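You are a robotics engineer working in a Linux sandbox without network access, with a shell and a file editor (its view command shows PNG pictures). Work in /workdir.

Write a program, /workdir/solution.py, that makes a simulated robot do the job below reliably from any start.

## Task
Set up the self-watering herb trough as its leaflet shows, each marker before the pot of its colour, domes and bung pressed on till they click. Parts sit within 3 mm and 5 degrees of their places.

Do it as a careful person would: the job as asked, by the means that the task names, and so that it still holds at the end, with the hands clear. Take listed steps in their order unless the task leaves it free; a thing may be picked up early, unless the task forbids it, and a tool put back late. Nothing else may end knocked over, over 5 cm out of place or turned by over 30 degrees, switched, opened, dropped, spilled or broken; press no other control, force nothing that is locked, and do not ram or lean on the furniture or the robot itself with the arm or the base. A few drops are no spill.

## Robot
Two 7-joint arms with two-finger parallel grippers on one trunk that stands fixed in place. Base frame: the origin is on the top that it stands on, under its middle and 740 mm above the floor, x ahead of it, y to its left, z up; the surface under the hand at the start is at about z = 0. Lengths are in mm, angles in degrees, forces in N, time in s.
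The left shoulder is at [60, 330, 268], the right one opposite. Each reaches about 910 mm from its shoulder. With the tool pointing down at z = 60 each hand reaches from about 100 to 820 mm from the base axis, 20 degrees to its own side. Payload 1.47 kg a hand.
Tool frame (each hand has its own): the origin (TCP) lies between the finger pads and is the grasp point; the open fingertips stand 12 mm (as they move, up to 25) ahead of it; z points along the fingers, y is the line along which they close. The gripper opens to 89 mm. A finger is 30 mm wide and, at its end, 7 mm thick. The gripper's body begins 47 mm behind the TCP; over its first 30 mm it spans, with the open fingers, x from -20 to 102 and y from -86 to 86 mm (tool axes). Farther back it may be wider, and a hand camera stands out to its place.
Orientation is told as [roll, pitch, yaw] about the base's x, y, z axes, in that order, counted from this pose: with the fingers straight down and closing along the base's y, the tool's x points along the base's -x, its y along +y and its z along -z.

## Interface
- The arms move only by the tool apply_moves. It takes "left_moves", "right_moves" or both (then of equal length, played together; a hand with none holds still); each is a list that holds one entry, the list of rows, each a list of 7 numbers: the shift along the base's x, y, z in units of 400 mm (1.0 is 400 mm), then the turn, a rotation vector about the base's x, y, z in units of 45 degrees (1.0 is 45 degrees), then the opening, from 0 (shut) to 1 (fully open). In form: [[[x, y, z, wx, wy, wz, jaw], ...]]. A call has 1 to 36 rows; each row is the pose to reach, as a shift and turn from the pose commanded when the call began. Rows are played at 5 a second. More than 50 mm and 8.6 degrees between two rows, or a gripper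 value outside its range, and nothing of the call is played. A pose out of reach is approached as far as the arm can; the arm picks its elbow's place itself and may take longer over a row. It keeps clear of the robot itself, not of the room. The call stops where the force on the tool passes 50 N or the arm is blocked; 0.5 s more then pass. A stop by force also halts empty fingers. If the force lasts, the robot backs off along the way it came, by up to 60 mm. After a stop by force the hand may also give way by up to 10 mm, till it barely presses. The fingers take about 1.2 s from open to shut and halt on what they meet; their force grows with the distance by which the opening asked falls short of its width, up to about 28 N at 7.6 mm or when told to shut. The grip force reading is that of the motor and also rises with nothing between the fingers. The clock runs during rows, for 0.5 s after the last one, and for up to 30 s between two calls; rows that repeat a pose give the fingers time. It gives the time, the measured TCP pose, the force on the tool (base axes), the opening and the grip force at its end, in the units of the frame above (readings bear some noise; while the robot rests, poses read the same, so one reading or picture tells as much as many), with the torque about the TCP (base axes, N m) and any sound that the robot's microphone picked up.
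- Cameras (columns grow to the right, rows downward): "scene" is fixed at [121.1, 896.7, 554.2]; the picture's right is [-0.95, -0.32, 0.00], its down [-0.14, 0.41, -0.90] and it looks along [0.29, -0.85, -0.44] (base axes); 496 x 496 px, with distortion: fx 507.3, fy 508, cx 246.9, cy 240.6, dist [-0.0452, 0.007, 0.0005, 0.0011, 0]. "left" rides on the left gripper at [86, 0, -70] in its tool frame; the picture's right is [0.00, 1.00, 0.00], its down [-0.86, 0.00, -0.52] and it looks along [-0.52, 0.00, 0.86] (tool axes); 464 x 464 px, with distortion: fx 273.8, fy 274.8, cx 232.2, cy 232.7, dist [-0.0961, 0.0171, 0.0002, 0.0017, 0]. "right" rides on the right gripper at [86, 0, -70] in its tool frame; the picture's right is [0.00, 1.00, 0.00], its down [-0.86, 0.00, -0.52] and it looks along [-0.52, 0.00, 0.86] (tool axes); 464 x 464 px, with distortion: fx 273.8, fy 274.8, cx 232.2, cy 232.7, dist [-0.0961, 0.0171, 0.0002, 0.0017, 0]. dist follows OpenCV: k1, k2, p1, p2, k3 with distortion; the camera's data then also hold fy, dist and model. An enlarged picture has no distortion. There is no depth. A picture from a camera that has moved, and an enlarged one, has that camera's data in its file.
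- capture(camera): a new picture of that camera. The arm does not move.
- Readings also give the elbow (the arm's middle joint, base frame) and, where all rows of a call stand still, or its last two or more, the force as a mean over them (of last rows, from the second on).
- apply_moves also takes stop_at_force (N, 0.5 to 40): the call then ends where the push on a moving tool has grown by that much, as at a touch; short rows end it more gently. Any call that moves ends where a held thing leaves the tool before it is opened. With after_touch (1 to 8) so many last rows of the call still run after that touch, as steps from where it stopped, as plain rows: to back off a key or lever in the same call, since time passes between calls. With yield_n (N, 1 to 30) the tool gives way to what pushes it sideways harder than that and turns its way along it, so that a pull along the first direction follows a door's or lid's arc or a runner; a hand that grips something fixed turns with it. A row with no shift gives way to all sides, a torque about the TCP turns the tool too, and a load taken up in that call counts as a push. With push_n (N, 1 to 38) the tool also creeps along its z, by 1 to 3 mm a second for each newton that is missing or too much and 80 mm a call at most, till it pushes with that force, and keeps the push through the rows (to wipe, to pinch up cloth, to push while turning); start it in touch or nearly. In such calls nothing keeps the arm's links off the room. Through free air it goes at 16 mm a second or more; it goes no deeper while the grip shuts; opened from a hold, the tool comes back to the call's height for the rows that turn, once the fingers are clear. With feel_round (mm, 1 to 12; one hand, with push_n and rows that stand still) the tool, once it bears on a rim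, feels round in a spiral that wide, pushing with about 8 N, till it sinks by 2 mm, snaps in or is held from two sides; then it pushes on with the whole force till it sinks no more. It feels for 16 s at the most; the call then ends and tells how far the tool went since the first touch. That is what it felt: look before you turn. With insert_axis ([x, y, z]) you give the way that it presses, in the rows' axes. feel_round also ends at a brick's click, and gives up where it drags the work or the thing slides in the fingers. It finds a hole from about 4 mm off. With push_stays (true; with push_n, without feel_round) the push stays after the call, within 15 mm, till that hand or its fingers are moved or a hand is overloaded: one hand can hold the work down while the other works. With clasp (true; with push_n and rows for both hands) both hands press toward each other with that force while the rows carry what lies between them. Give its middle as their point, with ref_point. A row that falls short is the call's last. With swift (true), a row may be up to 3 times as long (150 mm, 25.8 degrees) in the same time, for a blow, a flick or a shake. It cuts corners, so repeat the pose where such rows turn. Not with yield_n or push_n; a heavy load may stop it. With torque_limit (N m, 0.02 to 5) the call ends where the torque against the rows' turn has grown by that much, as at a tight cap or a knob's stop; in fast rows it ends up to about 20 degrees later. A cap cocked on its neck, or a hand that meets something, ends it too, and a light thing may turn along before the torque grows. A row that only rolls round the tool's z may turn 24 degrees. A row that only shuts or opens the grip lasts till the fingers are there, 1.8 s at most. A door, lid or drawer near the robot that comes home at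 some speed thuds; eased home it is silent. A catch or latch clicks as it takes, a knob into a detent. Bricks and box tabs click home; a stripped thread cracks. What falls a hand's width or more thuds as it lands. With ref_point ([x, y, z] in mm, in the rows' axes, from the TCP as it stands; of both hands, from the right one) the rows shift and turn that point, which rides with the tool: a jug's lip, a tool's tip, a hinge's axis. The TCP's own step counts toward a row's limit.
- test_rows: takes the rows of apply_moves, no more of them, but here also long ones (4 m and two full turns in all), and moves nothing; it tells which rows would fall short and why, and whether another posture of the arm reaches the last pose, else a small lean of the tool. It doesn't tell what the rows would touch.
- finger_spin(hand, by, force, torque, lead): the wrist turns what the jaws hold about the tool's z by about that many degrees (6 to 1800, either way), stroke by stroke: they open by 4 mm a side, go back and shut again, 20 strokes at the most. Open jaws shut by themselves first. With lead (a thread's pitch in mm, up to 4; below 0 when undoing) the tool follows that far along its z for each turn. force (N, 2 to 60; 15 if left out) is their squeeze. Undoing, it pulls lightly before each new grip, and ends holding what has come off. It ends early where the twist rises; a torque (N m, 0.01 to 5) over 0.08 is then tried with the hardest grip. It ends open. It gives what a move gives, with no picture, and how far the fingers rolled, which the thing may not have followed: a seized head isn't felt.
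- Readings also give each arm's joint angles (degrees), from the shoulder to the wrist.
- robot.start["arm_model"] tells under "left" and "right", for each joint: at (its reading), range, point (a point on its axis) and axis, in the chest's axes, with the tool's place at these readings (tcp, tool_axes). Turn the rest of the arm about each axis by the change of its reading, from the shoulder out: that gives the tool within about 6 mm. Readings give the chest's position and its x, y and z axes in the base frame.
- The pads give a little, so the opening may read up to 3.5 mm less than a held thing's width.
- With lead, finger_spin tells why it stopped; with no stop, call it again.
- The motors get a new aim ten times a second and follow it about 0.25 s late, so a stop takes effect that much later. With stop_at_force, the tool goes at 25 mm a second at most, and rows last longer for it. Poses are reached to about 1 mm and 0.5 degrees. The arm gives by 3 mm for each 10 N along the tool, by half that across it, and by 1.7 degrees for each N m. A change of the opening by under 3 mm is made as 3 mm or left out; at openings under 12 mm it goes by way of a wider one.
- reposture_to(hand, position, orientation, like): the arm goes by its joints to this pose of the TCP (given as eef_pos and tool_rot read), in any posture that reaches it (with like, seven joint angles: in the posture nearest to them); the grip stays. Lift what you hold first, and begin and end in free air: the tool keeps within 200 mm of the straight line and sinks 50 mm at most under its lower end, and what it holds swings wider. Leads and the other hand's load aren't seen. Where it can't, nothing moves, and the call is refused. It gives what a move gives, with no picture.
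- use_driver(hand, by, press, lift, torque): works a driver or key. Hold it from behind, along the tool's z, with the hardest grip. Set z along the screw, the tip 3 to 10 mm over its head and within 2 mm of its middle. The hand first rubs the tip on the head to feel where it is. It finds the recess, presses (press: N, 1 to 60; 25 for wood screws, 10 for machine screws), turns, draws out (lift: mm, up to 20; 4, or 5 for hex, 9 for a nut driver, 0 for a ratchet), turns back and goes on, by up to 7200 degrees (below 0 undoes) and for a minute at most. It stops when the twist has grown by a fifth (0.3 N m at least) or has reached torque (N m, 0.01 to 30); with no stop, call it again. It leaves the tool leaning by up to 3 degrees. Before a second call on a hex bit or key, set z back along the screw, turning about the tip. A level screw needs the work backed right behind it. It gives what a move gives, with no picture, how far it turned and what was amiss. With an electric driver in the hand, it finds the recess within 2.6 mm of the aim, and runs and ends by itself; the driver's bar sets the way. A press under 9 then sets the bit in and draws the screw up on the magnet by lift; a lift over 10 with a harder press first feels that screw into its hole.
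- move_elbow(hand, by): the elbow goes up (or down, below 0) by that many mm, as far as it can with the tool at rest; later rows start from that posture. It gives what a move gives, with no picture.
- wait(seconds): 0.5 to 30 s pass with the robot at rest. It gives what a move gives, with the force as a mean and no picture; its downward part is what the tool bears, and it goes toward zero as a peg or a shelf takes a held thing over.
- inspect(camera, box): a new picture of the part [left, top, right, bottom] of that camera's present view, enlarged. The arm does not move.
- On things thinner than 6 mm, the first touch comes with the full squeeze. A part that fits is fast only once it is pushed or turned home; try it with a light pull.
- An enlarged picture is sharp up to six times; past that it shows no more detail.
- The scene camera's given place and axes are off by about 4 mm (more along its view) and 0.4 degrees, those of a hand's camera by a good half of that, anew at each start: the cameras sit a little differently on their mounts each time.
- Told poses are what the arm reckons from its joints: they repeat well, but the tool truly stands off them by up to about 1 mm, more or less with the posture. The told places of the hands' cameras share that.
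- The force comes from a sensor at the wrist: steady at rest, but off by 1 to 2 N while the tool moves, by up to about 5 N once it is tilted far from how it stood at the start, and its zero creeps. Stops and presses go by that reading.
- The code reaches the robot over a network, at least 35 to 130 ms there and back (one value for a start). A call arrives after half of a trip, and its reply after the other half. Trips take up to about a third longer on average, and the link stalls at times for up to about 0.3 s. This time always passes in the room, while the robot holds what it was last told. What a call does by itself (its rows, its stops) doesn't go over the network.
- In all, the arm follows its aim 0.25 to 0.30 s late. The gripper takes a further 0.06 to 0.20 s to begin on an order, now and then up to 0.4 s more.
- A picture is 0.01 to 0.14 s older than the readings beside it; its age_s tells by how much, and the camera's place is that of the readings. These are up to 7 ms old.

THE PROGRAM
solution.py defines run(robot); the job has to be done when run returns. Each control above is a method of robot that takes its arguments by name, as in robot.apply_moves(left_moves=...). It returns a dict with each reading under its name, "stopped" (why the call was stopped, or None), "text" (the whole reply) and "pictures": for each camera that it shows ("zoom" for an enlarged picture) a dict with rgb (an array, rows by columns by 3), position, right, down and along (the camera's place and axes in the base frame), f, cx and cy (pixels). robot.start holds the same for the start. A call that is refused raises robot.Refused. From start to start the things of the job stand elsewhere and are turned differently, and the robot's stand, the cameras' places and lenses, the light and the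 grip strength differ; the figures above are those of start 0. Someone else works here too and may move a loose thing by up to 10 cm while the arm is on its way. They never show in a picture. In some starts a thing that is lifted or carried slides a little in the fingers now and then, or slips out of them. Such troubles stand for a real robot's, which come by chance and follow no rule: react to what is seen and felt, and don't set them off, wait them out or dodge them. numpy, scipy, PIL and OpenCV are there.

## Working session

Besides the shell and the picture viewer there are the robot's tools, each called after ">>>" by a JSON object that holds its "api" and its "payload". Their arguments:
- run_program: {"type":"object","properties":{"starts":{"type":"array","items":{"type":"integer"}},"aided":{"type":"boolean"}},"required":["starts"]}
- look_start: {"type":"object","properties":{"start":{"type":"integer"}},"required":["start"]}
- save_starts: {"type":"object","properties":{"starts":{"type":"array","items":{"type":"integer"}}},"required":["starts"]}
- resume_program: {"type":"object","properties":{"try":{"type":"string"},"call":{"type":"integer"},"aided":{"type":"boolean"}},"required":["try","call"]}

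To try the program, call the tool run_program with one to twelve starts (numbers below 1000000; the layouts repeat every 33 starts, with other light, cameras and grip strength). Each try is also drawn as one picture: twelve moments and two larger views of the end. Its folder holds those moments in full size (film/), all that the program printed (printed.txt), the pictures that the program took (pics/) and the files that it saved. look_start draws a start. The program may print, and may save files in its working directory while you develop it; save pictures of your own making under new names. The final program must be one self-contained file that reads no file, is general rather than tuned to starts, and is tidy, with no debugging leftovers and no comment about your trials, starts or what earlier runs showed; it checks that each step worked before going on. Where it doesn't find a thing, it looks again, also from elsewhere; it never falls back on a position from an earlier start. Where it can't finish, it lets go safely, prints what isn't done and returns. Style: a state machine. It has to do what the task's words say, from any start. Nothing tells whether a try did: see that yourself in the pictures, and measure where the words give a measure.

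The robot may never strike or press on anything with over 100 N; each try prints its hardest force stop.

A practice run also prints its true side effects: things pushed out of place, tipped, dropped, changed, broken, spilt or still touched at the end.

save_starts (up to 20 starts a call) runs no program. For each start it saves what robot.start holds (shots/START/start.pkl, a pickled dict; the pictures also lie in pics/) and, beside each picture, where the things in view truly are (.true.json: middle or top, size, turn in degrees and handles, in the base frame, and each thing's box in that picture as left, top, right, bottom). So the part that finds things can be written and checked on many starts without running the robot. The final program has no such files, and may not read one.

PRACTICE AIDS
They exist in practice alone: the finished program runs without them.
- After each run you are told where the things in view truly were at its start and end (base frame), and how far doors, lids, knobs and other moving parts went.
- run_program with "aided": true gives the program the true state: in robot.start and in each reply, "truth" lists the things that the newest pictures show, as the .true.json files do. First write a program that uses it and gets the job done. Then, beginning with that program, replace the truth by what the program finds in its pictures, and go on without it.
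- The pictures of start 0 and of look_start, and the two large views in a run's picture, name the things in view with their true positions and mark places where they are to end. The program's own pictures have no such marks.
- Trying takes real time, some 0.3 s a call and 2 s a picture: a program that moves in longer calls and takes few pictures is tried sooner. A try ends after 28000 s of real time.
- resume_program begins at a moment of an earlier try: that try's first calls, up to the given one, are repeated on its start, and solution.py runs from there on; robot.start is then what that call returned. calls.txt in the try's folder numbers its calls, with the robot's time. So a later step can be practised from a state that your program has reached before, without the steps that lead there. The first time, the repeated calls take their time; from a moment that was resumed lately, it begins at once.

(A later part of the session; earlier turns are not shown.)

```bash
cd /workdir; cat src/70_find.py src/75_fit.py
```

```text
# ---------------------------------------------------------------- finding things on the table

TABLE = ((-60, -820), (760, 820))
TONE_AXES = np.array([[1 / 3, 1 / 3, 1 / 3], [1, -1, 0], [0.5, 0.5, -1]], np.float32)

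# Log colours against the table's wood (lightness, red over green, yellow over blue), and spreads.
TONES = {
    "wood": ((0.0, 0.0, 0.0), (0.7, 0.07, 0.11)),
    "trough": ((-0.05, -0.26, -0.48), (0.6, 0.11, 0.13)),
    "deck": ((0.1, -0.17, -0.37), (0.5, 0.07, 0.09)),
    "leaflet": ((0.25, -0.12, -0.23), (0.5, 0.07, 0.10)),
    "wick": ((0.58, -0.16, -0.33), (0.35, 0.12, 0.15)),
    "float": ((-0.35, 0.8, 0.3), (0.6, 0.45, 0.35)),
    "bung": ((-0.8, -0.16, -0.35), (0.35, 0.11, 0.15)),
    "dome": ((-0.15, -0.56, -0.19), (0.45, 0.25, 0.16)),
    "glass": ((0.15, -0.19, -0.24), (0.35, 0.07, 0.08)),
    "basil": ((-0.3, 0.42, 0.42), (0.6, 0.27, 0.30)),
    "mint": ((-0.3, -0.75, -0.55), (0.6, 0.45, 0.28)),
    "thyme": ((-0.05, -0.01, 0.72), (0.62, 0.19, 0.47)),
}


def circle(radius, z):
    return ring(0, 0, z, radius, 4)[:, :3]


def border(length, width, z):
    return frame(0, 0, z, length, width, 0, 8)[:, :3]


def stripe(xs, z):
    return [on_leaflet(x, z) for x in xs]


# Points of each kind that show its colour, and points round it that don't.
PATTERNS = {
    "trough": (border(298, 112, RIM), border(330, 144, RIM)),
    "deck": (border(274, 88, PLATE), border(310, 124, PLATE)),
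    "leaflet": (sum((stripe(range(-195, 196, 15), z) for z in (20, 70, 120)), []),
                stripe(range(-195, 196, 30), -20)
                + sum((stripe((-255, -240, -225, 225, 240, 255), z) for z in (20, 70, 120)), [])),
    "wick": (circle(2.5, 70), circle(17, 70)),
    "float": (np.vstack([circle(2, 87), circle(2, 70), circle(2, 47)]), circle(17, 87)),
    "bung": (circle(9, 20), circle(24, 20)),
    "dome": (circle(3, 58), circle(17, 58)),
    "pot": (circle(27.5, 47), np.vstack([circle(12, 47), circle(44, 47)])),
    "marker": (line((-21, 0, 47), (21, 0, 47))[:, :3], border(72, 44, 47)),
}


def tones_of(view):
    return np.log(view.rgb.astype(np.float32) + 5) @ TONE_AXES.T


def wood_in(view):
    """The tone of the table's wood in a wide view."""
    spots = box_points((60, -620, 0), (600, 620, 0), 12)
    seen = sample(tones_of(view), view.project(spots[view.shows(spots)])[None])[0]
    warmth = seen[:, 1] + seen[:, 2]
    return np.median(seen[np.abs(warmth - np.percentile(warmth, 75)) < 0.07], 0)


def likeness(tones, tone):
    """How like the named tone these are, up to 1."""
    middle, spread = np.array(TONES[tone], np.float32)
    return 1 / (1 + (((tones - middle) / spread) ** 2).sum(-1) ** 3)


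def peaks_of(scores, span, least):
    peaks = np.argwhere((scores >= cv2.dilate(scores, np.ones((span, span)))) & (scores > least))
    return sorted(map(tuple, peaks), key=lambda peak: -scores[peak])


class Chart:
    """The colours that several views show on level planes over the table."""

    def __init__(self, views, feet):
        self.views, self.cache = views, {}
        self.tones = [tones_of(view) - wood_in(view) for view in views]
        self.clear = [self.clear_of(view) for view in views]
        self.table = self.table_top(feet)

    @staticmethod
    def clear_of(view):
        """Where the hand doesn't hide the table."""
        pixels = np.dstack(np.meshgrid(*(np.arange(1.5, n, 4) for n in view.size)))
        clear = view.shows(view.on_level(pixels, 0), 1).reshape(pixels.shape[:2])
        clear = cv2.erode(clear.astype(np.float32), np.ones((3, 3)), borderValue=0)
        return cv2.resize(clear, tuple(view.size.tolist()))

    def table_top(self, feet):
        """A mask of the table: all within the largest stretch of wood but the robot's feet."""
        wood = cv2.erode((self.evidence("wood", 0, 6) > 0.4).astype(np.uint8), np.ones((2, 2)))
        outlines, _ = cv2.findContours(wood, cv2.RETR_EXTERNAL, cv2.CHAIN_APPROX_SIMPLE)
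        top = np.zeros(wood.shape, np.float32)
        cv2.fillConvexPoly(top, cv2.convexHull(max(outlines, key=cv2.contourArea)), 1)
        for foot in feet:
            cv2.circle(top, ((foot - TABLE[0]) / 6).round().astype(int)[::-1].tolist(), 17, 0, -1)
        return top

    def evidence(self, tone, z, cell):
        """For each cell of the plane at that height, how far the views agree that it has the tone."""
        if (tone, z, cell) not in self.cache:
            x, y = np.meshgrid(*(np.arange(a, b, cell) for a, b in zip(*TABLE)), indexing="ij")
            points, total, count = np.dstack([x, y, np.full(x.shape, z)]), 0, 0.06
            for view, tones, clear in zip(self.views, self.tones, self.clear):
                uv = view.project(points)
                steep = np.maximum(unit(view.eye - points)[..., 2] - 0.55, 0)
                weight = steep * sample(clear, uv) * ((uv > 0) & (uv < view.size - 1)).all(-1)
                total, count = total + weight * likeness(sample(tones, uv), tone), count + weight
            self.cache[tone, z, cell] = (total / count).astype(np.float32)
        return self.cache[tone, z, cell]

    def candidates(self, kind, tone):
        """The poses in which the kind's pattern matches best, with their scores."""
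        inside, outside = (np.array(points, float) for points in PATTERNS[kind.name])
        points = np.vstack([inside, outside])
        weights = np.r_[np.full(len(inside), 1 / len(inside)), np.full(len(outside), -1 / len(outside))]
        cell, turn = (6, 3) if kind.size[0] > 100 else (3, 12)
        half = int(norm(points[:, :2]).max() / cell) + 1
        levels = {z: self.evidence(tone, z, cell) for z in set(points[:, 2])}
        table = cv2.resize(self.table, levels[points[0, 2]].shape[::-1])
        yaws, scores = np.arange(0, kind.period or 1, turn), []
        for yaw in yaws:
            i, j = (apply(standing(0, 0, 0, yaw), points)[:, :2].T / cell).round().astype(int) + half
            score = 0
            for z, evidence in levels.items():
                kernel = np.zeros((2 * half + 1,) * 2, np.float32)
                np.add.at(kernel, (i, j), weights * (points[:, 2] == z))
                score = score + cv2.filter2D(evidence * table, -1, kernel, borderType=cv2.BORDER_CONSTANT)
            scores.append(score)
        best, which = np.max(scores, 0), np.argmax(scores, 0)
        peaks = peaks_of(best, 11, 0.1)
        foot = IN_HOLDER if kind in IN_BLOCKS else 0
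        return [(standing(*(TABLE[0] + cell * np.array(p)), foot, yaws[which[p]]), best[p]) for p in peaks]

    def patches(self, tone, radius, earlier):
        """The middles of patches of that tone and about that size, at any height, new ones first."""
        scores = []
        for z in range(5, 95, 14):
            now = self.evidence(tone, z, 3)
            new = now - 0.6 * np.minimum(now, earlier.evidence(tone, z, 3))
            scores.append(cv2.GaussianBlur(new, (0, 0), radius / 5) - cv2.GaussianBlur(new, (0, 0), radius / 1.5))
        best = np.max(scores, 0) * cv2.resize(self.table, scores[0].shape[::-1])
        return [TABLE[0] + 3 * np.array(peak) for peak in peaks_of(best, 25, 0.04)]

    def confirm(self, kind, T):
        """Fits the kind's outline near the pose; returns the pose and how well the edges agree."""
        body = apply(T, part_points(kind))
        worth = [v.shows(body).mean() * (unit(v.eye - T[:3, 3])[2] - 0.5) for v in self.views]
        views = [self.views[k] for k in np.argsort(worth)[::-1][:4] if worth[k] > 0.4 * max(worth)]
        if not views:
            return T, 0.0
        turns = (0, 180) if kind is DECK else (0,)
        turns = [t + d for t in turns for d in ((-2, 0, 2) if kind.period else (0,))]
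        big = kind.size[0] > 100
        T, _ = search(views, kind.shape, [moved(T, turn=(0, 0, t)) for t in turns],
                      15 if big else 4, 3 if big else 2)
        T, _ = refine(views, kind.shape, T, (4, 4, 0, 0, 0, 4 if kind.period else 0), (4, 3, 2))
        return T, match(views, kind.shape, T, 2)

    def find(self, kind, herb, count, taken, ghosts=()):
        """Up to count things of the kind, clear of those already found and of earlier mistakes."""
        ranked = []
        free = ((T, colour) for T, colour in self.candidates(kind, herb or kind.name)
                if not any(overlap(Part(kind, T), other) for other in taken)
                and (kind is not LEAFLET or T[:2, 1] @ unit(T[:2, 3]) > 0.5))
        for T, colour in itertools.islice(free, 3 * count + 3):
            T, edges = self.confirm(kind, T)
            note("candidate", kind, herb, T, colour, edges)
            if edges > 0.15 and colour * edges > 0.07 and all(gap(T, G) > 40 for G in ghosts):
                ranked.append((colour * edges, Part(kind, T, herb)))
        found = []
        for _, part in sorted(ranked, key=lambda entry: -entry[0]):
            if not any(overlap(part, other) for other in found):
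                found.append(part)
        return found[:count]


def overlap(a, b):
    """Whether the middle of one thing lies on the other."""
    return any((np.abs(apply(inv(T), S[:3, 3])[:2]) < np.array(size[:2]) + 8).all()
               for (T, size), (S, _) in itertools.permutations([footprint(a), footprint(b)]))


# ---------------------------------------------------------------- how a part stands or sits

ROCKER = (0, 0, 6)    # a marker rocks about this point in its slot


def fit_standing(view, part, reach, pivot=(0, 0, 0)):
    """Measures a part that stands about where it is thought to; None if it isn't there."""
    kind, axes = part.kind, part.pose[:3, :3]
    tilt, turns = 1.0 if kind in IN_BLOCKS else 0.2, bool(kind.period or part.askew)
    loose = (3, 3, 0.8, 4 if kind is MARKER else tilt, tilt, 3 * turns)
    if part.askew:
        axes, pivot, loose = np.eye(3), kind.middle, (3, 3, 0.8, 1, 1, 3)
    starts = [moved(part.pose, turn=UP * k * reach / 5, pivot=pivot) for k in (0, -1, 1, -2, 2)[:1 + 4 * turns]]
    T, _ = search([view], kind.shape, starts, reach, max(1.0, reach / 12))
    T, share = refine([view], kind.shape, T, loose, prior=part.pose, axes=axes, pivot=pivot)
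    score = match([view], kind.shape, T)
    note("sight", kind, [view], T, part.pose, score, share)
    return T if share > 0.45 and score > 0.35 else None


def fit_deck(views, level):
    """The deck's pose, where an end or a side of it may lie on the trough's rim."""
    axes, rise = level[:3, :3], UP * (RIM - LEDGE) / 2
    starts = [level] + [moved(level, rise, axes @ turn)
                        for turn in ((0, 2.6, 0), (0, -2.6, 0), (7, 0, 0), (-7, 0, 0))]
    T, _ = search(views, DECK.shape, starts, 6, 1)
    return refine(views, DECK.shape, T, (3, 3, 2, 1, 1, 3))[0]


def fit_lean(views, home):
    """The pose of a marker that stands in its slot and may lean."""
    axes = home[:3, :3]
    starts = [moved(home, turn=axes[:, 0] * lean, pivot=ROCKER) for lean in np.arange(-9, 9.1, 0.75)]
    T, _ = search(views, MARKER.shape, starts, 1.5, 0.75, [axes[:, 0]])
    return refine(views, MARKER.shape, T, (0.7, 0.1, 0.15, 4, 0.5, 1.5), (0.8, 0.6, 0.5), axes=axes,
                  pivot=ROCKER)[0]


def near_seat(kind, T, home):
    off = apply(inv(home) @ T, kind.hold) - kind.hold
    return norm(off[:2]) < 4 and off[2] < kind.proud


def sits_well(kind, T, home):
    return (near_seat(kind, T, home) and tilt_of(inv(home) @ T) < (1.2 if kind is DECK else 2.8)
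            and (not kind.period or abs(wrap(yaw_of(T) - yaw_of(home), kind.period)) < 5))


# ---------------------------------------------------------------- how a fallen part lies

TILTS = {WICK: (0, 45, 75, 90), FLOAT: (0, 45, 75, 90), BUNG: (0, 25, 90, 155, 180), POT: (0, 25, 55, 79, 100),
         MARKER: (0, 22, 45, 68, 90, 112, 135, 160), DOME: (0, 25, 60, 90, 113, 133, 160)}
LEAST_SCORES = {DECK: 0.55, WICK: 0.7, FLOAT: 0.4, BUNG: 0.55, POT: 0.45, MARKER: 0.55, DOME: 0.3}

# Points that show a part's colour however it lies.
CORES = {kind: line((0, 0, low), (0, 0, high), (high - low) / 7)[:, :3] for kind, low, high in
         ((WICK, 3, 64), (FLOAT, 3, 82), (BUNG, 6, 18), (DOME, 50, 60))}
CORES.update({POT: circle(27.5, 44)[::4], DECK: border(274, 88, PLATE)[::8],
              MARKER: np.vstack([box_points((-19, 0, 29), (19, 0, 45), 19), box_points(4 * UP, 22 * UP, 6)])})


def ways_to_lie(kind, yaw):
    """Sets of like turns in which the part may have come to rest; a deck keeps about its yaw."""
    if kind is DECK:
        return [[rotvec((0, 0, yaw + turn)) @ rotvec((roll, pitch, 0))
                 for turn in range(-24, 25, 6) for pitch in (0, -10, 10)] for roll in (0, -22, 22, -45, 45)]
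    return [[rotvec((0, 0, turn)) @ rotvec((tilt, 0, 0)) @ rotvec((0, 0, roll))
             for turn in range(0, 360 if tilt % 180 else 1, 10) for roll in range(0, kind.period or 1, 30 if tilt else 10)]
            for tilt in TILTS[kind]]


def fit_freely(views, kind, T):
    """Fits a pose that may be off by some millimetres and some ten degrees, in any way."""
    for step in (2.4, 2.4, 1.2, 1.2):
        angle = step * (1.25 if kind is DECK else 2.5)
        starts = [moved(T, turn=t, pivot=kind.middle) for t in angle * np.r_[[0 * UP], np.eye(3), -np.eye(3)]]
        T, _ = search(views, kind.shape, starts, 2 * step, step, np.diag([1, 1, 2]))
    return refine(views, kind.shape, T, (3, 3, 5, 5, 5, 5), pivot=kind.middle)[0]


def clash(a, b):
    """Whether two parts would lie in one another."""
    along = np.linspace(0.3, 1.7, 8)[:, None] if a.kind is b.kind else np.ones((1, 1))
    A, B = (apply(p.pose, along * p.kind.middle) for p in (a, b))
    return DECK not in (a.kind, b.kind) and norm(A[:, None] - B).min() < 0.55 * (a.kind.size[1] + b.kind.size[1]) + 2


def colour_spots(views, hues, lead):
    """The lead's place, and the two near it where all the views show the most of the part's colour."""
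    spots, ticks = [lead.middle[:2]], np.arange(-96, 97, 4)
    grid = np.dstack(np.meshgrid(ticks, ticks, [0], indexing="ij")).astype(float) + (*spots[0], 0)
    shown = np.max([np.prod([sample(hue, view.project(grid + z * UP)) for view, hue in zip(views, hues)], 0)
                    for z in range(2, 140, 6)], 0)
    for peak in peaks_of(cv2.GaussianBlur(shown, (0, 0), 2), 9, 0.02):
        if len(spots) < 3 and all(np.abs(grid[peak][:2] - spot).max() > 16 for spot in spots):
            spots.append(grid[peak][:2])
    return spots


def fits_near(views, screens, wood, lead):
    """The ways in which the views show a part lying near where the lead has it, best first."""
    kind, fits = lead.kind, []
    reach, step = (77, 7) if kind is DECK else (32, 4)
    shifts = box_points((-reach, -reach, 0), (reach, reach, 28 if kind is DECK else 44), step) * (1, 1, 3)
    screened = [view.behind(screens) for view in views]
    hues = [cv2.blur(likeness(tones_of(view) - wood, lead.tone), (7, 7)) for view in views]
    spots = [lead.middle[:2]] if kind is DECK else colour_spots(views, hues, lead)

    def colour(T, shifts):
        core = apply(T, CORES[kind]) + shifts[:, None]
        return np.mean([sample(hue, view.project(core)) for view, hue in zip(views, hues)], (0, 2))

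    for spot, turns in itertools.product(spots, ways_to_lie(kind, yaw_of(lead.pose))):
        rough = []
        for turn in turns:
            T = pose((*spot, 4), turn) @ pose(-kind.middle)
            hue = colour(T, shifts)
            likely = np.argsort(-hue)[:None if kind in (DOME, DECK) else 200]
            edges = sum(agreement(view, kind.shape, T, shifts[likely], step / 2.5, 64)[0] for view in views)
            scores = edges * (hue[likely] + (0.5 if kind is DOME else 0.1))
            rough.append((scores.max(), moved(T, shifts[likely[scores.argmax()]])))
        for _, T in sorted(rough, key=lambda entry: -entry[0])[:3]:
            T = fit_freely(screened, kind, T)
            shown = sum(len(view.trace(kind.shape, T)[0]) for view in screened)
            whole = sum(len(kind.shape.outline(apply(inv(T), view.eye))) for view in views)
            edges = match(screened, kind.shape, T) * min(1, 2.2 * shown / whole)
            hue, lowest = colour(T, np.zeros((1, 3)))[0], lowest_of(kind, T)
            note("fit", kind, T, edges, hue, lowest)
            score = edges * (0.5 + hue)
            if lowest > -4 and edges > 0.42 and score > LEAST_SCORES[kind] and (hue > 0.15 or kind is DOME):
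                fits.append((score, righted(kind, raised(T, -lowest) if lowest < 2.5 else T)))
    return [Part(kind, T, lead.herb, fallen=True) for _, T in sorted(fits, key=lambda fit: -fit[0])]
```

```bash
cd /workdir; cat src/40_parts.py src/50_arm.py
```

```text
# ---------------------------------------------------------------- the kit
# Each frame lies under the middle of the part's foot. The deck's x points to the bung's end.

HERBS = ("basil", "mint", "thyme")
STATIONS = (-102.0, -24.0, 54.0)
LEDGE, RIM, PLATE, FLOOR, IN_HOLDER = 40.0, 53.0, 8.0, 8.0, 5.0
POT_ROW, MARKER_ROW, FLOAT_HOLE, BUNG_HOLE = 14.0, -40.0, (118.0, 27.0), (116.0, -21.0)


def deck_shape():
    edges = [frame(0, 0, PLATE, 290, 104, 5, 3), ring(*BUNG_HOLE, PLATE, 12.25, 1.5),
             ring(*FLOAT_HOLE, PLATE, 6.25, 1.5)]
    for x in STATIONS:
        edges += [ring(x, POT_ROW, PLATE, 7.25), ring(x, POT_ROW, 18, 27, 3),
                  ring(x, POT_ROW, 18, 24.7, 3), frame(x, MARKER_ROW, 20, 22.1, 12.1, 2, 1.5),
                  frame(x, MARKER_ROW, 20, 12.5, 3.5, 0.6, 1.5)]
    sockets = [((x - 11, MARKER_ROW + y - 2, PLATE - 1), (x + 11, MARKER_ROW + y + 2, 20))
               for x in STATIONS for y in (-4, 4)]
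    return Blocky(edges, [((-145, -52, 0), (145, 52, PLATE)), *sockets])


def trough_shape():
    edges = [frame(0, 0, RIM, 308, 122, 5, 4), frame(0, 0, RIM, 291.6, 105.6, 3, 4),
             frame(0, 0, LEDGE, 277.7, 91.7, 3, 6)]
    walls = [((-154, y - 4.1, 0), (154, y + 4.1, RIM)) for y in (-56.9, 56.9)]
    walls += [((x - 4.1, -61, 0), (x + 4.1, 61, RIM)) for x in (-149.9, 149.9)]
    return Blocky(edges, walls)


def marker_shape():
    edges = []
    for y in (-1.4, 1.4):
        edges += [line((-22, y, 47.8), (22, y, 47.8), 1), line((-4, y, 0.6), (4, y, 0.6), 1)]
        for s in (-1, 1):
            edges += [line((s * 22.9, y, 27), (s * 22.9, y, 47), 1),
                      line((s * 7, y, 26.15), (s * 22, y, 26.15), 1),
                      line((s * 6, y, 3), (s * 6, y, 26), 1)]
    edges += [line((x, -1.1, z), (x, 1.1, z), 0.4) for x in (-22.7, 22.7) for z in (26.4, 47.5)]
    return Blocky(edges, [((-22.9, -1.4, 26.15), (22.9, 1.4, 47.8)), ((-6, -1.4, 0.6), (6, 1.4, 27))])


def stick_shape(radius, chamfer, length):
    return Round([(radius - chamfer, 0), (radius, chamfer), (radius, length - chamfer),
                  (radius - chamfer, length)], step=1.0)


def on_leaflet(x, z):
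    return x, -96.5 + 0.51 * z, z


def leaflet_shape():
    corners = [on_leaflet(x, z) for x, z in ((-210, 265), (-210, 2), (210, 2), (210, 265))]
    return Blocky([line(a, b, 6) for a, b in zip(corners, corners[1:])])


@dataclass(eq=False)
class Kind:
    name: str
    shape: object
    size: tuple        # half length, half width, corner radius, height
    width: float       # between the pads
    hold: tuple        # where the fingertips go
    travel: float      # from the first touch to the seat
    proud: float       # how far above its seat it may stand when it is let go
    period: float = 0  # the turn after which it looks the same; 0 if it is round
    clicks: bool = False

    @property
    def middle(self):
        return UP * self.size[3] / 2


LEAFLET = Kind("leaflet", leaflet_shape(), (210, 97, 0, 265), 0, (), 0, 0, 360)
TROUGH = Kind("trough", trough_shape(), (154, 61, 5, RIM), 0, (), 0, 0, 180)
DECK = Kind("deck", deck_shape(), (145, 52, 5, 20), 54, (STATIONS[1], POT_ROW, 9.5), 13, 3, 360)
WICK = Kind("wick", stick_shape(7.0, 2.0, 67), (7, 7, 7, 67), 14, (0, 0, 52), 40, 5)
FLOAT = Kind("float", stick_shape(5.95, 1.5, 85), (6, 6, 6, 85), 12, (0, 0, 63), 40, 5)
BUNG = Kind("bung", Round([(10.6, 0), (12, 1.5), (12, 8), (16, 8), (16, 20), (14, 22)], step=1.0),
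            (16, 16, 16, 22), 32, (0, 0, 11), 8, 4, clicks=True)
POT = Kind("pot", Round([(22.3, 0), (26, 39), (30, 39), (30, 47), (27, 47), (27, 53)], [(24.5, 53)]),
           (30, 30, 30, 76), 60, (0, 0, 31), 27, 3.5)
MARKER = Kind("marker", marker_shape(), (23, 1.5, 0, 48), 2.8, (0, 0, 34), 12, 3.5, 180)
DOME = Kind("dome", Round([(7.9, 48), (7.9, 61.5), (6.5, 63)], [(30.5, 0), (30.5, 4), (24, 43)],
                          [((7.9, 48), (7.9, 61.5)), ((30.2, 4), (29.9, 37))]),
            (31, 31, 31, 63), 16, (0, 0, 50), 6, 4.2, clicks=True)
STICKS, IN_BLOCKS = (WICK, FLOAT), (WICK, FLOAT, MARKER)
HOLDER = Blocky([], [((-26, -26, -5), (26, 26, 17.5))])


@dataclass(eq=False)
class Part:
    kind: Kind
    pose: np.ndarray
    herb: str = ""
    fallen: bool = False  # found by a close search, in whatever way it lies

    @property
    def tone(self):
        return self.herb or self.kind.name

    @property
    def middle(self):
        return apply(self.pose, self.kind.middle)

    @property
    def askew(self):
        return tilt_of(self.pose) > 12

    @property
    def lying(self):
        return tilt_of(self.pose) > 50 and self.kind is not DECK


@dataclass(eq=False)
class Step:
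    """One part to put in; its seat is told in the deck's frame (the deck's in the trough's)."""
    kind: Kind
    seat: np.ndarray
    herb: str = ""
    part: Part = None
    tries: int = 0
    failed: tuple = ()       # the ways of holding the part that came to nothing
    home: np.ndarray = None  # where the part stood on the table

    def __str__(self):
        return f"{self.herb} {self.kind.name}".strip()


def leaflet_steps():
    herbs = list(zip(STATIONS, HERBS))
    return ([Step(DECK, standing(0, 0, LEDGE))]
            + [Step(WICK, standing(x, POT_ROW, FLOOR - LEDGE)) for x in STATIONS]
            + [Step(FLOAT, standing(*FLOAT_HOLE, FLOOR - LEDGE)), Step(BUNG, standing(*BUNG_HOLE))]
            + [Step(POT, standing(x, POT_ROW, PLATE), herb) for x, herb in herbs]
            + [Step(MARKER, standing(x, MARKER_ROW, PLATE), herb) for x, herb in herbs]
            + [Step(DOME, standing(x, POT_ROW, PLATE + 47)) for x in STATIONS])


# ---------------------------------------------------------------- arms

JAW, FELL_SHORT = 88.8, "fell short"
DOWN = np.diag([1.0, -1.0, -1.0])
MOUNT = pose((85.6, 0, -69.8), rotvec((0, -31.12, 0)) @ rotvec((0, 0, 90)))
UPPER_ARM, FOREARM, WRIST_OUT, WRIST_BACK = 297.7, 351.2, 76.0, 247.0


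def fingertip(opening):
    """How far the fingertips stand ahead of the TCP."""
    return np.sqrt(55 ** 2 - (opening / 2 - 8) ** 2) - 29.5


def finger_boxes(opening):
    """Fingers and their links, in the tool's frame."""
    h, tip = opening / 2, fingertip(opening)
    sides = [(15, h, h + 8, tip - 11, tip), (15, h, h + 13, tip - 44, tip - 11),
             (19, h, h + 22, tip - 50, tip - 38), (19, h, h + 32, tip - 62, tip - 49),
             (20, 0, h + 42, -100, tip - 62)]
    return [((-x, min(s * a, s * b), low), (x, max(s * a, s * b), high))
            for x, a, b, low, high in sides for s in (-1, 1)]


def finger_edges():
    """The edges of the open fingers that the hand's camera sees."""
    edges = []
    for s in (-1, 1):
        h = s * JAW / 2
        edges += [line((-12, h, 11.65), (11, h, 11.7), 0.7),
                  line((-14.4, h, 8), (-14.4, h, -14), 0.7),
                  line((14.1, h + s * 2.8, 12.8), (14.1, h + s * 6, 12.8), 0.3),
                  line((15.1, h + s * 7.7, 8), (15.1, h + s * 7.7, -2), 0.7),
                  line((10.1, h + s * 12.35, -3), (10.1, h + s * 12.45, -16), 0.7)]
    return Blocky(edges)


def facing_of(tool):
    """The side of the hand that its camera is on."""
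    return heading(tool[:3, 1]) + 90


def ramp(value, easy, hard):
    """0 on the easy side, 1 at the hard limit, and prohibitive past it."""
    t = np.maximum((value - easy) / (hard - easy), 0)
    return np.where(t > 1, 100 * t, t * t)


def between(a, b, step):
    """Poses along the straight way from a to b."""
    shift, turn = b[:3, 3] - a[:3, 3], turn_between(a, b)
    n = int(max(1, np.ceil(norm(shift) / step), np.ceil(norm(turn) / 7.5)))
    return [moved(a, shift * k / n, turn * k / n) for k in range(1, n + 1)]


class Link:
    """The robot and its latest readings."""

    def __init__(self, robot):
        self.robot, self.last, self.clicks = robot, robot.start, 0

    def call(self, control, **arguments):
        self.last = getattr(self.robot, control)(**arguments)
        self.clicks += bool(re.search(r"heard:.*(snap|click)", self.last["text"]))
        return self.last


class Arm:
    def __init__(self, link, name):
        start = link.robot.start
        self.link, self.name, self.side = link, name, 1 if name == "left" else -1
        self.shoulder, self.far_shoulder = (
            start["chest position"] + start["arm_model"][n]["point"][0] @ np.array(start["chest axes"])
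            for n in (name, "right" if name == "left" else "left"))
        self.lens = View(start["pictures"][name], MOUNT)
        self.mount, self.jaw, self.asked = MOUNT, JAW, self.tool
        self.wood = None    # the table's tone in this hand's camera

    def read(self, what):
        return np.array(self.link.last[f"{self.name}_{what}"], float)

    @property
    def tool(self):
        turn = Rotation.from_euler("xyz", self.read("tool_rot"), degrees=True).as_matrix()
        return pose(self.read("eef_pos"), turn @ np.diag([-1.0, 1.0, -1.0]))

    @property
    def leaning(self):
        """Whether the elbow has strayed to one side."""
        return abs(self.read("joint angles")[2]) > 35

    # reach

    def posture(self, T):
        """Joint angles with the elbow up, and the wrist's distance from the shoulder."""
        axis = T[:3, 2]
        flange = T[:3, 3] - WRIST_BACK * axis - self.shoulder
        forearm = unit(flange * (1, 1, 0))
        for _ in range(4):
            out = unit(forearm - (forearm @ axis) * axis)
            wrist = flange - WRIST_OUT * out
            span = norm(wrist)
            d = np.clip(span, 130, UPPER_ARM + FOREARM - 1)
            lift = np.arccos((UPPER_ARM ** 2 + d * d - FOREARM ** 2) / (2 * UPPER_ARM * d))
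            fold = np.arccos((UPPER_ARM ** 2 + FOREARM ** 2 - d * d) / (2 * UPPER_ARM * FOREARM))
            q2 = 79.8 - np.degrees(lift + np.arcsin(wrist[2] / span))
            q4 = 202.9 - np.degrees(fold)
            slope = np.radians(q2 + q4)
            forearm = np.sin(slope) * unit(wrist * (1, 1, 0)) + np.cos(slope) * UP
        swing = np.degrees(np.arctan2(out @ T[:3, 1], out @ T[:3, 0]))
        q6 = np.degrees(np.arccos(np.clip(forearm @ axis, -1, 1)))
        return np.array([-self.side * heading(wrist), q2, 0, q4, 0, q6, self.side * swing]), span

    def strain(self, T):
        """How near the pose takes the arm to the ends of its joints, or to the other arm."""
        joints, span = self.posture(T)
        apart = norm((apply(T, (0, 0, -130)) - self.far_shoulder)[:2])
        return float(2 * ramp(span, 175, 105) + 2 * ramp(span, 590, 645) + 3 * ramp(apart, 250, 160)
                     + 3 * ramp(abs(joints[6]), 120, 181) + 10 * (abs(joints[6]) > 170) + ramp(joints[5], 25, 10))

    def polar(self, T):
        """Radius, bearing, and the camera's side counted from outward."""
        arm = T[:2, 3] - self.shoulder[:2]
        joint, now = self.side * self.posture(T)[0][6], self.side * self.read("joint angles")[6]
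        if min(abs(joint), abs(now)) > 160:
            joint = now + wrap(joint - now)
        return np.array([norm(arm), heading(arm), joint + wrap(facing_of(T) - heading(arm) - joint)])

    def at(self, radius, bearing, swing, z, tilt=DOWN):
        spot = self.shoulder + rotvec((0, 0, bearing))[:, 0] * radius
        return pose((*spot[:2], z), rotvec((0, 0, bearing + swing)) @ tilt)

    def lookout(self, radius, bearing, z):
        return self.at(radius, self.side * bearing, 0, z)

    def arc(self, start, end, height, pull, count):
        """Poses round the shoulder, none below that height, drawn in by pull half way."""
        a, b = (np.r_[self.polar(T), max(T[2, 3], height)] for T in (start, end))
        tilts = [pose(rot=rotvec((0, 0, -facing_of(T))) @ T[:3, :3]) for T in (start, end)]
        lean, way = turn_between(*tilts), []
        for t in np.linspace(0, 1, count):
            radius, bearing, swing, z = a + t * (b - a)
            radius = max(radius - pull * np.sin(np.pi * t), min(a[0], b[0], 300))
            way.append(self.at(radius, bearing, swing, z, rotvec(lean * t) @ tilts[0][:3, :3]))
        return way

    def route(self, start, end, height, pull):
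        """Up, over and down, in steps that the robot takes as rows."""
        way = self.arc(start, end, height, pull, 41)
        kept = [start, way[0]]
        for T, after in zip(way[1:], way[2:]):
            if len(between(kept[-1], after, 45)) > 1:
                kept.append(T)
        kept += [way[-1], end]
        return [T for p, q in zip(kept, kept[1:]) for T in between(p, q, 45)]

    # moves

    def row(self, T):
        return [*((T[:3, 3] - self.asked[:3, 3]) / 400).tolist(),
                *(turn_between(self.asked, T) / 45).tolist(), self.jaw / JAW]

    def reaches(self, stops, height):
        """Asks the robot whether the arm gets to these poses in turn, going over at that height."""
        way = []
        for start, end in zip([self.asked, *stops], stops):
            way += [*self.arc(start, end, height, 0, 6), end]
        rows = np.array([self.row(T) for T in way])
        for before, turn in zip(rows[:, 3:6], rows[1:, 3:6]):
            turn[:] = min(turn, turn - 360 / 45 * unit(turn), key=lambda way_round: norm(way_round - before))
        reply = self.link.robot.test_rows(**{f"{self.name}_moves": [rows.tolist()]})
        return "fall short" not in reply["text"]

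    def play(self, poses, settle=2, **options):
        """Goes through the poses; returns why it didn't get to the last one, or None."""
        poses = list(poses) + [poses[-1]] * settle
        while poses:
            rows = []
            while poses and len(rows) < 36 and norm(turn_between(self.asked, poses[0])) < 165:
                T = poses.pop(0)
                rows.append(self.row(T))
            reply = self.link.call("apply_moves", **{f"{self.name}_moves": [rows]}, **options)
            miss, twist = self.tool[:3, 3] - T[:3, 3], turn_between(T, self.tool)
            self.asked = moved(T, 0.25 * miss, 0.25 * twist)
            if reply["stopped"] or norm(miss) > 2 or norm(twist) > 1.5:
                self.asked = self.tool
            if reply["stopped"] or norm(miss) > 8 or norm(twist) > 5:
                return reply["stopped"] or FELL_SHORT
        return None

    def move(self, T, step=40.0, **options):
        return self.play(between(self.asked, T, step), **options)

    def grip(self, opening):
        self.jaw = float(np.clip(opening, 0, JAW))
        self.play([self.asked])
        return float(self.read("opening"))

    def holds(self, width):
        return max(width - 7, width / 2) < self.read("opening") < width + 3

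    def reposture(self, T):
        """Goes by the joints to the pose, elbow up."""
        turn = Rotation.from_matrix(T[:3, :3] @ np.diag([-1.0, 1.0, -1.0]))
        try:
            self.link.call("reposture_to", hand=self.name, position=T[:3, 3].tolist(),
                           orientation=turn.as_euler("xyz", degrees=True).tolist(),
                           like=self.posture(T)[0].tolist())
        except self.link.robot.Refused:
            return False
        self.asked = moved(T, *((self.tool[:3, 3] - T[:3, 3]) / 4, turn_between(T, self.tool) / 4))
        return True

    # pictures

    def fingers(self):
        return Blocky([], finger_boxes(self.read("opening") - 2)), self.tool

    def look(self, points=None):
        """The whole view of the hand's camera, or the part of it round the points enlarged."""
        tool, robot = self.tool, self.link.robot
        screens = [self.fingers()]
        if points is None:
            return View(robot.capture(camera=self.name)["pictures"][self.name], tool @ self.mount, screens)
        uv = self.lens.project(apply(MOUNT @ inv(tool @ self.mount), points))
        uv, full = np.clip(uv, 0, self.lens.size), self.lens.size.min()
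        if np.ptp(uv, axis=0).max() > 0.9 * full:
            return self.look()
        half = np.clip(np.ptp(uv, axis=0).max() / 2, full / 12, full / 2)
        middle = np.clip((uv.min(0) + uv.max(0)) / 2, half, self.lens.size - half)
        box = np.r_[middle - half, middle + half].round().astype(int).tolist()
        return View(robot.inspect(camera=self.name, box=box)["pictures"]["zoom"], tool @ self.mount, screens)

    def calibrate(self):
        """Finds where the camera sits from its view of the open fingers."""
        shape, tool = finger_edges(), self.tool
        views = [self.look(apply(tool, box_points((-22, y - 16, -24), (22, y + 16, 20), 50)))
                 for y in (-50, 50)]
        views = [view.seen_from(MOUNT) for view in views]
        starts = [pose(MOUNT[:3, 2] * along) for along in range(-9, 10)]
        T, _ = search(views, shape, starts, 4, 0.5, MOUNT[:3, :2].T)
        T, share = refine(views, shape, T, (3, 3, 3, 0.15, 0.15, 0.15), (1, 0.7, 0.5, 0.3))
        if share > 0.7:
            self.mount = inv(T) @ MOUNT
        return share > 0.7
```

```bash
cd /workdir; cat dev/hooks.py; cat dev/lg.sh dev/ovs.py dev/rs.sh dev/at.sh dev/slip.py; cat dev/rescuetest.py
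```

```text
# ======== dev hooks
import pickle, time, traceback
np.set_printoptions(precision=1,suppress=True,linewidth=220)
LOG=[]; MOVES=[]; OV=[]; TRUTH=[None]; JOB=[None]; TXT=[]; SUM=[]
def say(*a): TXT.append(' '.join(map(str,a)))
def _draw(v,items):
    im=np.ascontiguousarray(v.rgb[:,:,::-1]).copy()
    for sh,T,c in items:
        for u in v.trace(sh,T)[1]: cv2.circle(im,tuple(int(x) for x in u*8),5,c,-1,cv2.LINE_AA,3)
    return im
def _d(a,b): return f"{a[:3,3]-b[:3,3]} {turn_between(b,a)}"
KINDS_=[TROUGH,DECK,WICK,FLOAT,BUNG,POT,MARKER,DOME,LEAFLET]
NAMES={'stoneware trough':TROUGH,'trough deck':DECK,'wick stick':WICK,'level float':FLOAT,'filler bung':BUNG,'seedling dome':DOME,'herb trough leaflet':LEAFLET}
def _kind(n): return NAMES.get(n) or (POT if n.endswith('seedling pot') else MARKER if n.endswith('marker') else None)
def _true(kind,T):
    kind=next(k for k in KINDS_ if k.name==kind.name)
    c=apply(T,(0,0,kind.size[3]/2)); tt=[t for t in TRUTH[0] or [] if _kind(t['name']) is kind]
    if not tt: return None,''
    t=min(tt,key=lambda t:norm(c-t['centre'])); return t,f" TRUE err {c-t['centre']} tilt {tilt_of(T):.1f}/{t['tilt']}"
SEEN=set(); LEAN={}
def note(tag,*a):
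    if tag in('sight','held','slid','offered'):
        kind,views,T,guess,score,share=a; v=views[0]; t,e=_true(kind,T); j=JOB[0]
        if tag!='slid':
            im=_draw(v,[(kind.shape,T,(255,0,255))]); cv2.putText(im,f"{len(OV)} {tag} {kind.name} {score:.2f} {share:.2f}",(3,14),0,.5,(0,255,255),1)
            cv2.imwrite(f'ov_{len(OV):03d}.jpg',im); OV.append(0)
            LOG.append(dict(tag=tag,kind=kind.name,n=len(OV)-1,T=T,guess=guess,truth=t,tool=j.arm.tool,width=j.plan.width,views=[(v.picture,v.camera,[(next((k.name for k in KINDS_ if k.shape is s),None) or s.boxes,t) for s,t in v.screens])]))
        say(f"   {tag} {kind.name} #{len(OV)-1} at {T[:3,3]} d {_d(T,guess)} sc {score:.2f} sh {share:.2f}{e}")
        if tag=='held' and norm(apply(T,kind.hold)-apply(guess,kind.hold))>2.5: SUM.append(f"slide{norm(apply(T,kind.hold)-apply(guess,kind.hold)):.0f}/{norm(turn_between(T,guess)):.0f}")
    elif tag=='survey': LOG.append(dict(tag=tag,hand=a[0].name,pic=a[1].picture,camera=a[1].camera,tool=a[0].tool,truth=TRUTH[0]))
    elif tag=='candidate': pass
    elif tag=='fit':
        if a[2]>0.35: say(f"     fit {a[0].name} {apply(a[1],a[0].middle)} tilt {tilt_of(a[1]):.0f} e {a[2]:.2f} hue {a[3]:.2f} low {a[4]:.1f}")
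    elif tag=='study':
        lead,views,found=a; im=np.hstack([cv2.resize(_draw(v,[(p.kind.shape,p.pose,(255,0,255)) for p in found[:1]]),(464,464)) for v in views])
        cv2.imwrite(f'ov_{len(OV):03d}.jpg',im); OV.append(0)
        LOG.append(dict(tag=tag,kind=lead.kind.name,herb=lead.herb,n=len(OV)-1,lead=lead.pose,found=[p.pose for p in found],truth=TRUTH[0],wood=JOB[0].arm.wood,views=[(v.picture,v.camera,[(s.boxes,t) for s,t in v.screens]) for v in views]))
        say(f"   study {lead.kind.name} #{len(OV)-1} near {lead.middle} ->",*[f"{p.middle} {_true(p.kind,p.pose)[1]} tilt {tilt_of(p.pose):.0f}" for p in found[:1]]); SUM.append('study'+('+' if found else '-'))
    elif tag=='there':
        say(f"   there {a[0].name} {a[1]:.2f}")
        if a[1]<0.42: SUM.append(f"there-{a[0].name}{a[1]:.2f}")
    elif tag=='off':
        off,tilt,kind,T=a; t,e=_true(kind,T); say(f"   off {kind.name} {off} tilt {tilt:.1f}{e}")
        if kind is MARKER and (tilt>2 or (t and t['tilt']>2)): SUM.append(f"lean{tilt:.0f}/{t and t['tilt']}")
    elif tag=='stock': say('   stock',a[1],*[f"{p.herb}{p.kind.name}({p.pose[0,3]:.0f},{p.pose[1,3]:.0f},{yaw_of(p.pose):.0f})" for p in a[0]]); a[1] or SUM.append('incomplete')
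    else: say('  ',tag,*[_d(x,np.eye(4)) if getattr(x,'shape',0)==(4,4) else x for x in a])
_play=Arm.play
def play(self,poses,settle=2,**o):
    poses=list(poses); s=self.tool; r=_play(self,poses,settle,**o); l=self.link.last
    MOVES.append((self.name,s,poses[-1],self.tool,o,r,self.read('ft_force'),self.read('moment'),self.read('joint angles')))
    extra=[x for x in l['text'].split('\n') if not x.startswith(('left_','right_','chest','clock','head pan','truth')) and 'joints allow' not in x and x.strip()]
    if 'feel_round' in o: SUM.append('feel')
    if r and not o and not (r=='fell short' and len(MOVES)>1 and 'push_n' in MOVES[-2][4]): SUM.append('['+r[:60]+']')
    if VERBOSE or r or extra or o: say(f"     {self.name[0]} {l['clock']} n{len(poses)} {o or ''} err {_d(self.tool,poses[-1])} F {self.read('ft_force')} op {self.read('opening')} {self.read('gripper_force')}",*[x[:230] for x in extra])
    return r
Arm.play=play
class Spy:
    def __init__(self,r): self.r=r
    def __getattr__(self,k):
        f=getattr(self.r,k)
        if k not in('capture','inspect','test_rows'): return f
        def g(**a):
            x=f(**a)
            if k=='test_rows': say('   test',x['text'][:300])
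            else:
                TRUTH[0]=x.get('truth')
                for t in TRUTH[0] or []:
                    if t['name'].endswith('marker') and 66<t['centre'][2]<73 and LEAN.get(t['name'])!=t['tilt']: LEAN[t['name']]=t['tilt']; say('   MARKER',t['name'],t['centre'],t['tilt'],x.get('clock'))
                    key=(t['name'],*np.round(np.array(t['centre'])/20))
                    if t.get('tilt',0)>35 and key not in SEEN: SEEN.add(key); say('   LYING',t['name'],t['centre'],t['tilt']); t['centre'][2]<140 and SUM.append(f"LYING({t['name'][-6:]},{[int(x) for x in t['centre']]},{t['tilt']})")
            return x
        return g
NORMAL={'begin':'survey','survey':'choose','choose':'locate review','locate':'take','take':'lift','lift':'carry','carry':'aim','aim':'insert','insert':'release','release':'verify','verify':'done press','press':'done','done':'choose','review':'finish','finish':'None','offer':'receive','receive':'choose','hunt':'choose'}
def run(robot):
    job=JOB[0]=Job(Spy(robot)); state=job.begin; t0=time.time()
    try:
        while state:
            name=state.__name__; state=state(); nxt=state.__name__ if state else 'None'
            if nxt=='locate':
                G=job.plan.grasp; say(f"== {job.step} t={job.link.last['clock']} {job.arm.name} cost {job.plan.cost:.2f} w {job.plan.width} lean {job.plan.lean:.0f} polar {job.arm.polar(job.part.pose@G).round()} {'RAISE' if job.plan.hands_over else 'ASIDE' if job.plan.rescue else job.arm.polar(job.target()@G).round()} sp {job.plan.spread} G {G[:3,3]} slant {180-tilt_of(job.part.pose@G):.0f} q {job.arm.read('joint angles').round()}")
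                SUM.append('|'+(job.step.herb[:1]+job.step.kind.name[:2])+(f"(c{job.plan.cost:.0f})" if job.plan.cost>4 else ''))
            elif nxt not in NORMAL.get(name,''): say(f'  >>> {name} -> {nxt} t={job.link.last["clock"]}'); SUM.append(f'{name}>{nxt}')
    except Exception: say(traceback.format_exc()); print(traceback.format_exc()[-900:])
    pickle.dump(LOG,open('log.pkl','wb')); pickle.dump(MOVES,open('moves.pkl','wb')); open('log.txt','w').write('\n'.join(TXT)+'\n')
    print(' '.join(SUM),'leans',list(LEAN.values()),'real',round(time.time()-t0))
#!/bin/bash
# usage: lg.sh run [grep-regex] [width] - compact log
sed -E 's/ +/ /g; s/\[ /[/g; s/stopped in row [0-9]+ \([a-z]+ hand\): the force on the tool changed by as much as was asked.*/touch/' /workdir/runs/$1/log.txt | grep -v '^ slid\|^ fit \|^ test every' | grep -E "${2:-.}" | cut -c1-${3:-200}
# usage: ovs.py run n n run2 n ... -> /tmp/a.png ; tiles keep their aspect, packed in rows
import sys,cv2,numpy as np
H=340; W=2040; rows=[[]]
for a in sys.argv[1:]:
    if not a.isdigit(): r=a; continue
    im=cv2.imread(f'/workdir/runs/{r}/ov_{int(a):03d}.jpg'); im=cv2.resize(im,(H*im.shape[1]//im.shape[0],H))
    if sum(i.shape[1] for i in rows[-1])+im.shape[1]>W: rows.append([])
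    rows[-1].append(im)
w=max(sum(i.shape[1] for i in r) for r in rows)
cv2.imwrite('/tmp/a.png',np.vstack([np.pad(np.hstack(r),((0,0),(0,w-sum(i.shape[1] for i in r)),(0,0))) for r in rows]))
#!/bin/bash
# usage: rs.sh DONE STOP [extra code]
cd /workdir; (echo "SURVEYS=5; DONE=$1; STOP=$2"; cat dev/resume.py; echo "$3") > /tmp/x3.py; dev/build.sh 1 0 /tmp/x3.py
#!/bin/bash
# usage: at.sh run regex -> call number at which that step began
t=$(grep "^==" /workdir/runs/$1/log.txt | grep -m1 "$2" | sed -E 's/.* t=([0-9.]+).*/\1/'); awk -v t=$t '$2<=t+0.01{n=$1} END{print n}' /workdir/runs/$1/calls.txt

# dev only: lets go of parts on the way, to exercise the recovery. CHANCE: kind name -> probability
rng=np.random.default_rng(); DROPPED=set(); TRIES=8
_carry,_finish=Job.carry,Job.finish
def carry(self):
    arm,kind=self.arm,self.part.kind
    if id(self.step) in DROPPED: return _carry(self)
    DROPPED.add(id(self.step))
    if rng.random()>CHANCE.get(kind.name,0): return _carry(self)
    T=raised(self.target()@inv(self.held),kind.travel+55); self.make_way(arm,T)
    way=best_route(arm,self.room(arm),T,np.vstack([hand_points(arm.jaw),apply(self.held,part_points(kind))]))
    f=rng.uniform(*FRAC); k=min(int(len(way)*f),len(way)-1)
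    tip=moved(way[k],turn=np.r_[rng.normal(0,1,2),0]*(5 if kind is not DECK else 2))
    if arm.play(way[:k+1]+between(way[k],tip,30),settle=0): return self.check_grip
    SUM.append(f'DROP{f:.1f}'); say('   DROP at',(arm.tool@self.held)[:3,3]); jaw=arm.jaw
    arm.jaw=min(JAW,self.plan.width+25); arm.play([moved(T_,turn=turn_between(way[k],tip)) for T_ in way[k+1:k+2]] or [arm.asked]); arm.grip(jaw)
    return self.check_grip
def finish(self):
    if self.todo() and self.step is not None and not self.step.part and self.step.kind is not DECK:
        if self.giving: self.withdraw()
        if self.held is not None: self.set_down()
        SUM.append('FAILED'); say('   FAILED',self.step); self.steps=[s for s in self.steps if s is not self.step and self.beneath(s) is not self.step or s.kind is POT and s is not self.step]
        for p in [p for p in self.loose if alike(p,self.step) and (p.fallen or overlap(p,self.trough))]: self.loose.remove(p); self.fixtures+=prisms_of(p)
        self.step=self.steps[0]; self.surveys=0
        return self.choose
    return _finish(self)
Job.carry,Job.finish=carry,finish
import sys; sys.path.insert(0,"/workdir/dev")
from fall import *
def scene(run,n,start):
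    l=[l for l in load(run) if l['tag']=='study' and l['n']==n][0]
    class R: pass
    R.start=pickle.load(open(f'shots/{start}/start.pkl','rb'))
    J=Job(R); k=KN[l['kind']]; lead=Part(k,l['lead'],l['herb'])
    st=shot_truth(start); tr=[t for t in st if t['name']=='stoneware trough'][0]
    J.trough=Part(TROUGH,standing(*tr['centre'][:2],0,tr['yaw'])); J.steps[0].part=Part(DECK,J.trough.pose@J.steps[0].seat)
    P=[Part(kind_of(t['name']),tpose(t)) for t in st if kind_of(t['name']) in IN_BLOCKS]
    for p in P: J.fixtures+=fixed_prisms(p,P)
    for t in l['truth']:
        kk=kind_of(t['name'])
        if kk and kk not in(TROUGH,DECK) and t['tilt']<10: J.loose.append(Part(kk,tpose(t)))
    V=[View(p,c,[(Blocky([],[(a-.3,b+.3) for a,b in s]),t) for s,t in sc]) for p,c,sc in l['views']]
    c=time.time()
    if l['found']: part=Part(k,l['found'][0],l['herb'],True)
    else:
        F=[p for p in fits_near(V,J.screens(J.arms[0],lead),l['wood'],lead) if not any(clash(p,o) for o in J.loose)]
        if not F: return print(run,n,'not found')
        part=F[0]
    print(run,n,k.name,part.middle,round(tilt_of(part.pose)),round(time.time()-c)); J.loose.append(part); c=time.time()
    P=sorted((p for arm in J.arms for p in plans_to_rescue(arm,J.room(arm,part),part)),key=lambda p:p.cost)
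    for p in P[:3]: print('   ',p.arm.name,round(p.cost,1),p.width,p.spread,round(p.lean),p.hands_over,p.grasp[:3,3],round(180-tilt_of(p.short_by(0))),way_out(J.room(p.arm,part),p))
    p=P[0]; T=plan_rest(p.arm,J.room(p.arm,part),p,inv(p.grasp),None); print('    rest',T[:3,3],round(tilt_of(T)),round(180-tilt_of(T@p.grasp)),'t',round(time.time()-c))
for a in [('034_start0',34,0),('034_start0',60,0),('034_start0',86,0),('034_start3',32,3),('034_start3',98,3),('034_start3',49,3),('034_start3',89,3),('034_start0',102,0),('033_start32',28,32)]: scene(*a)
```

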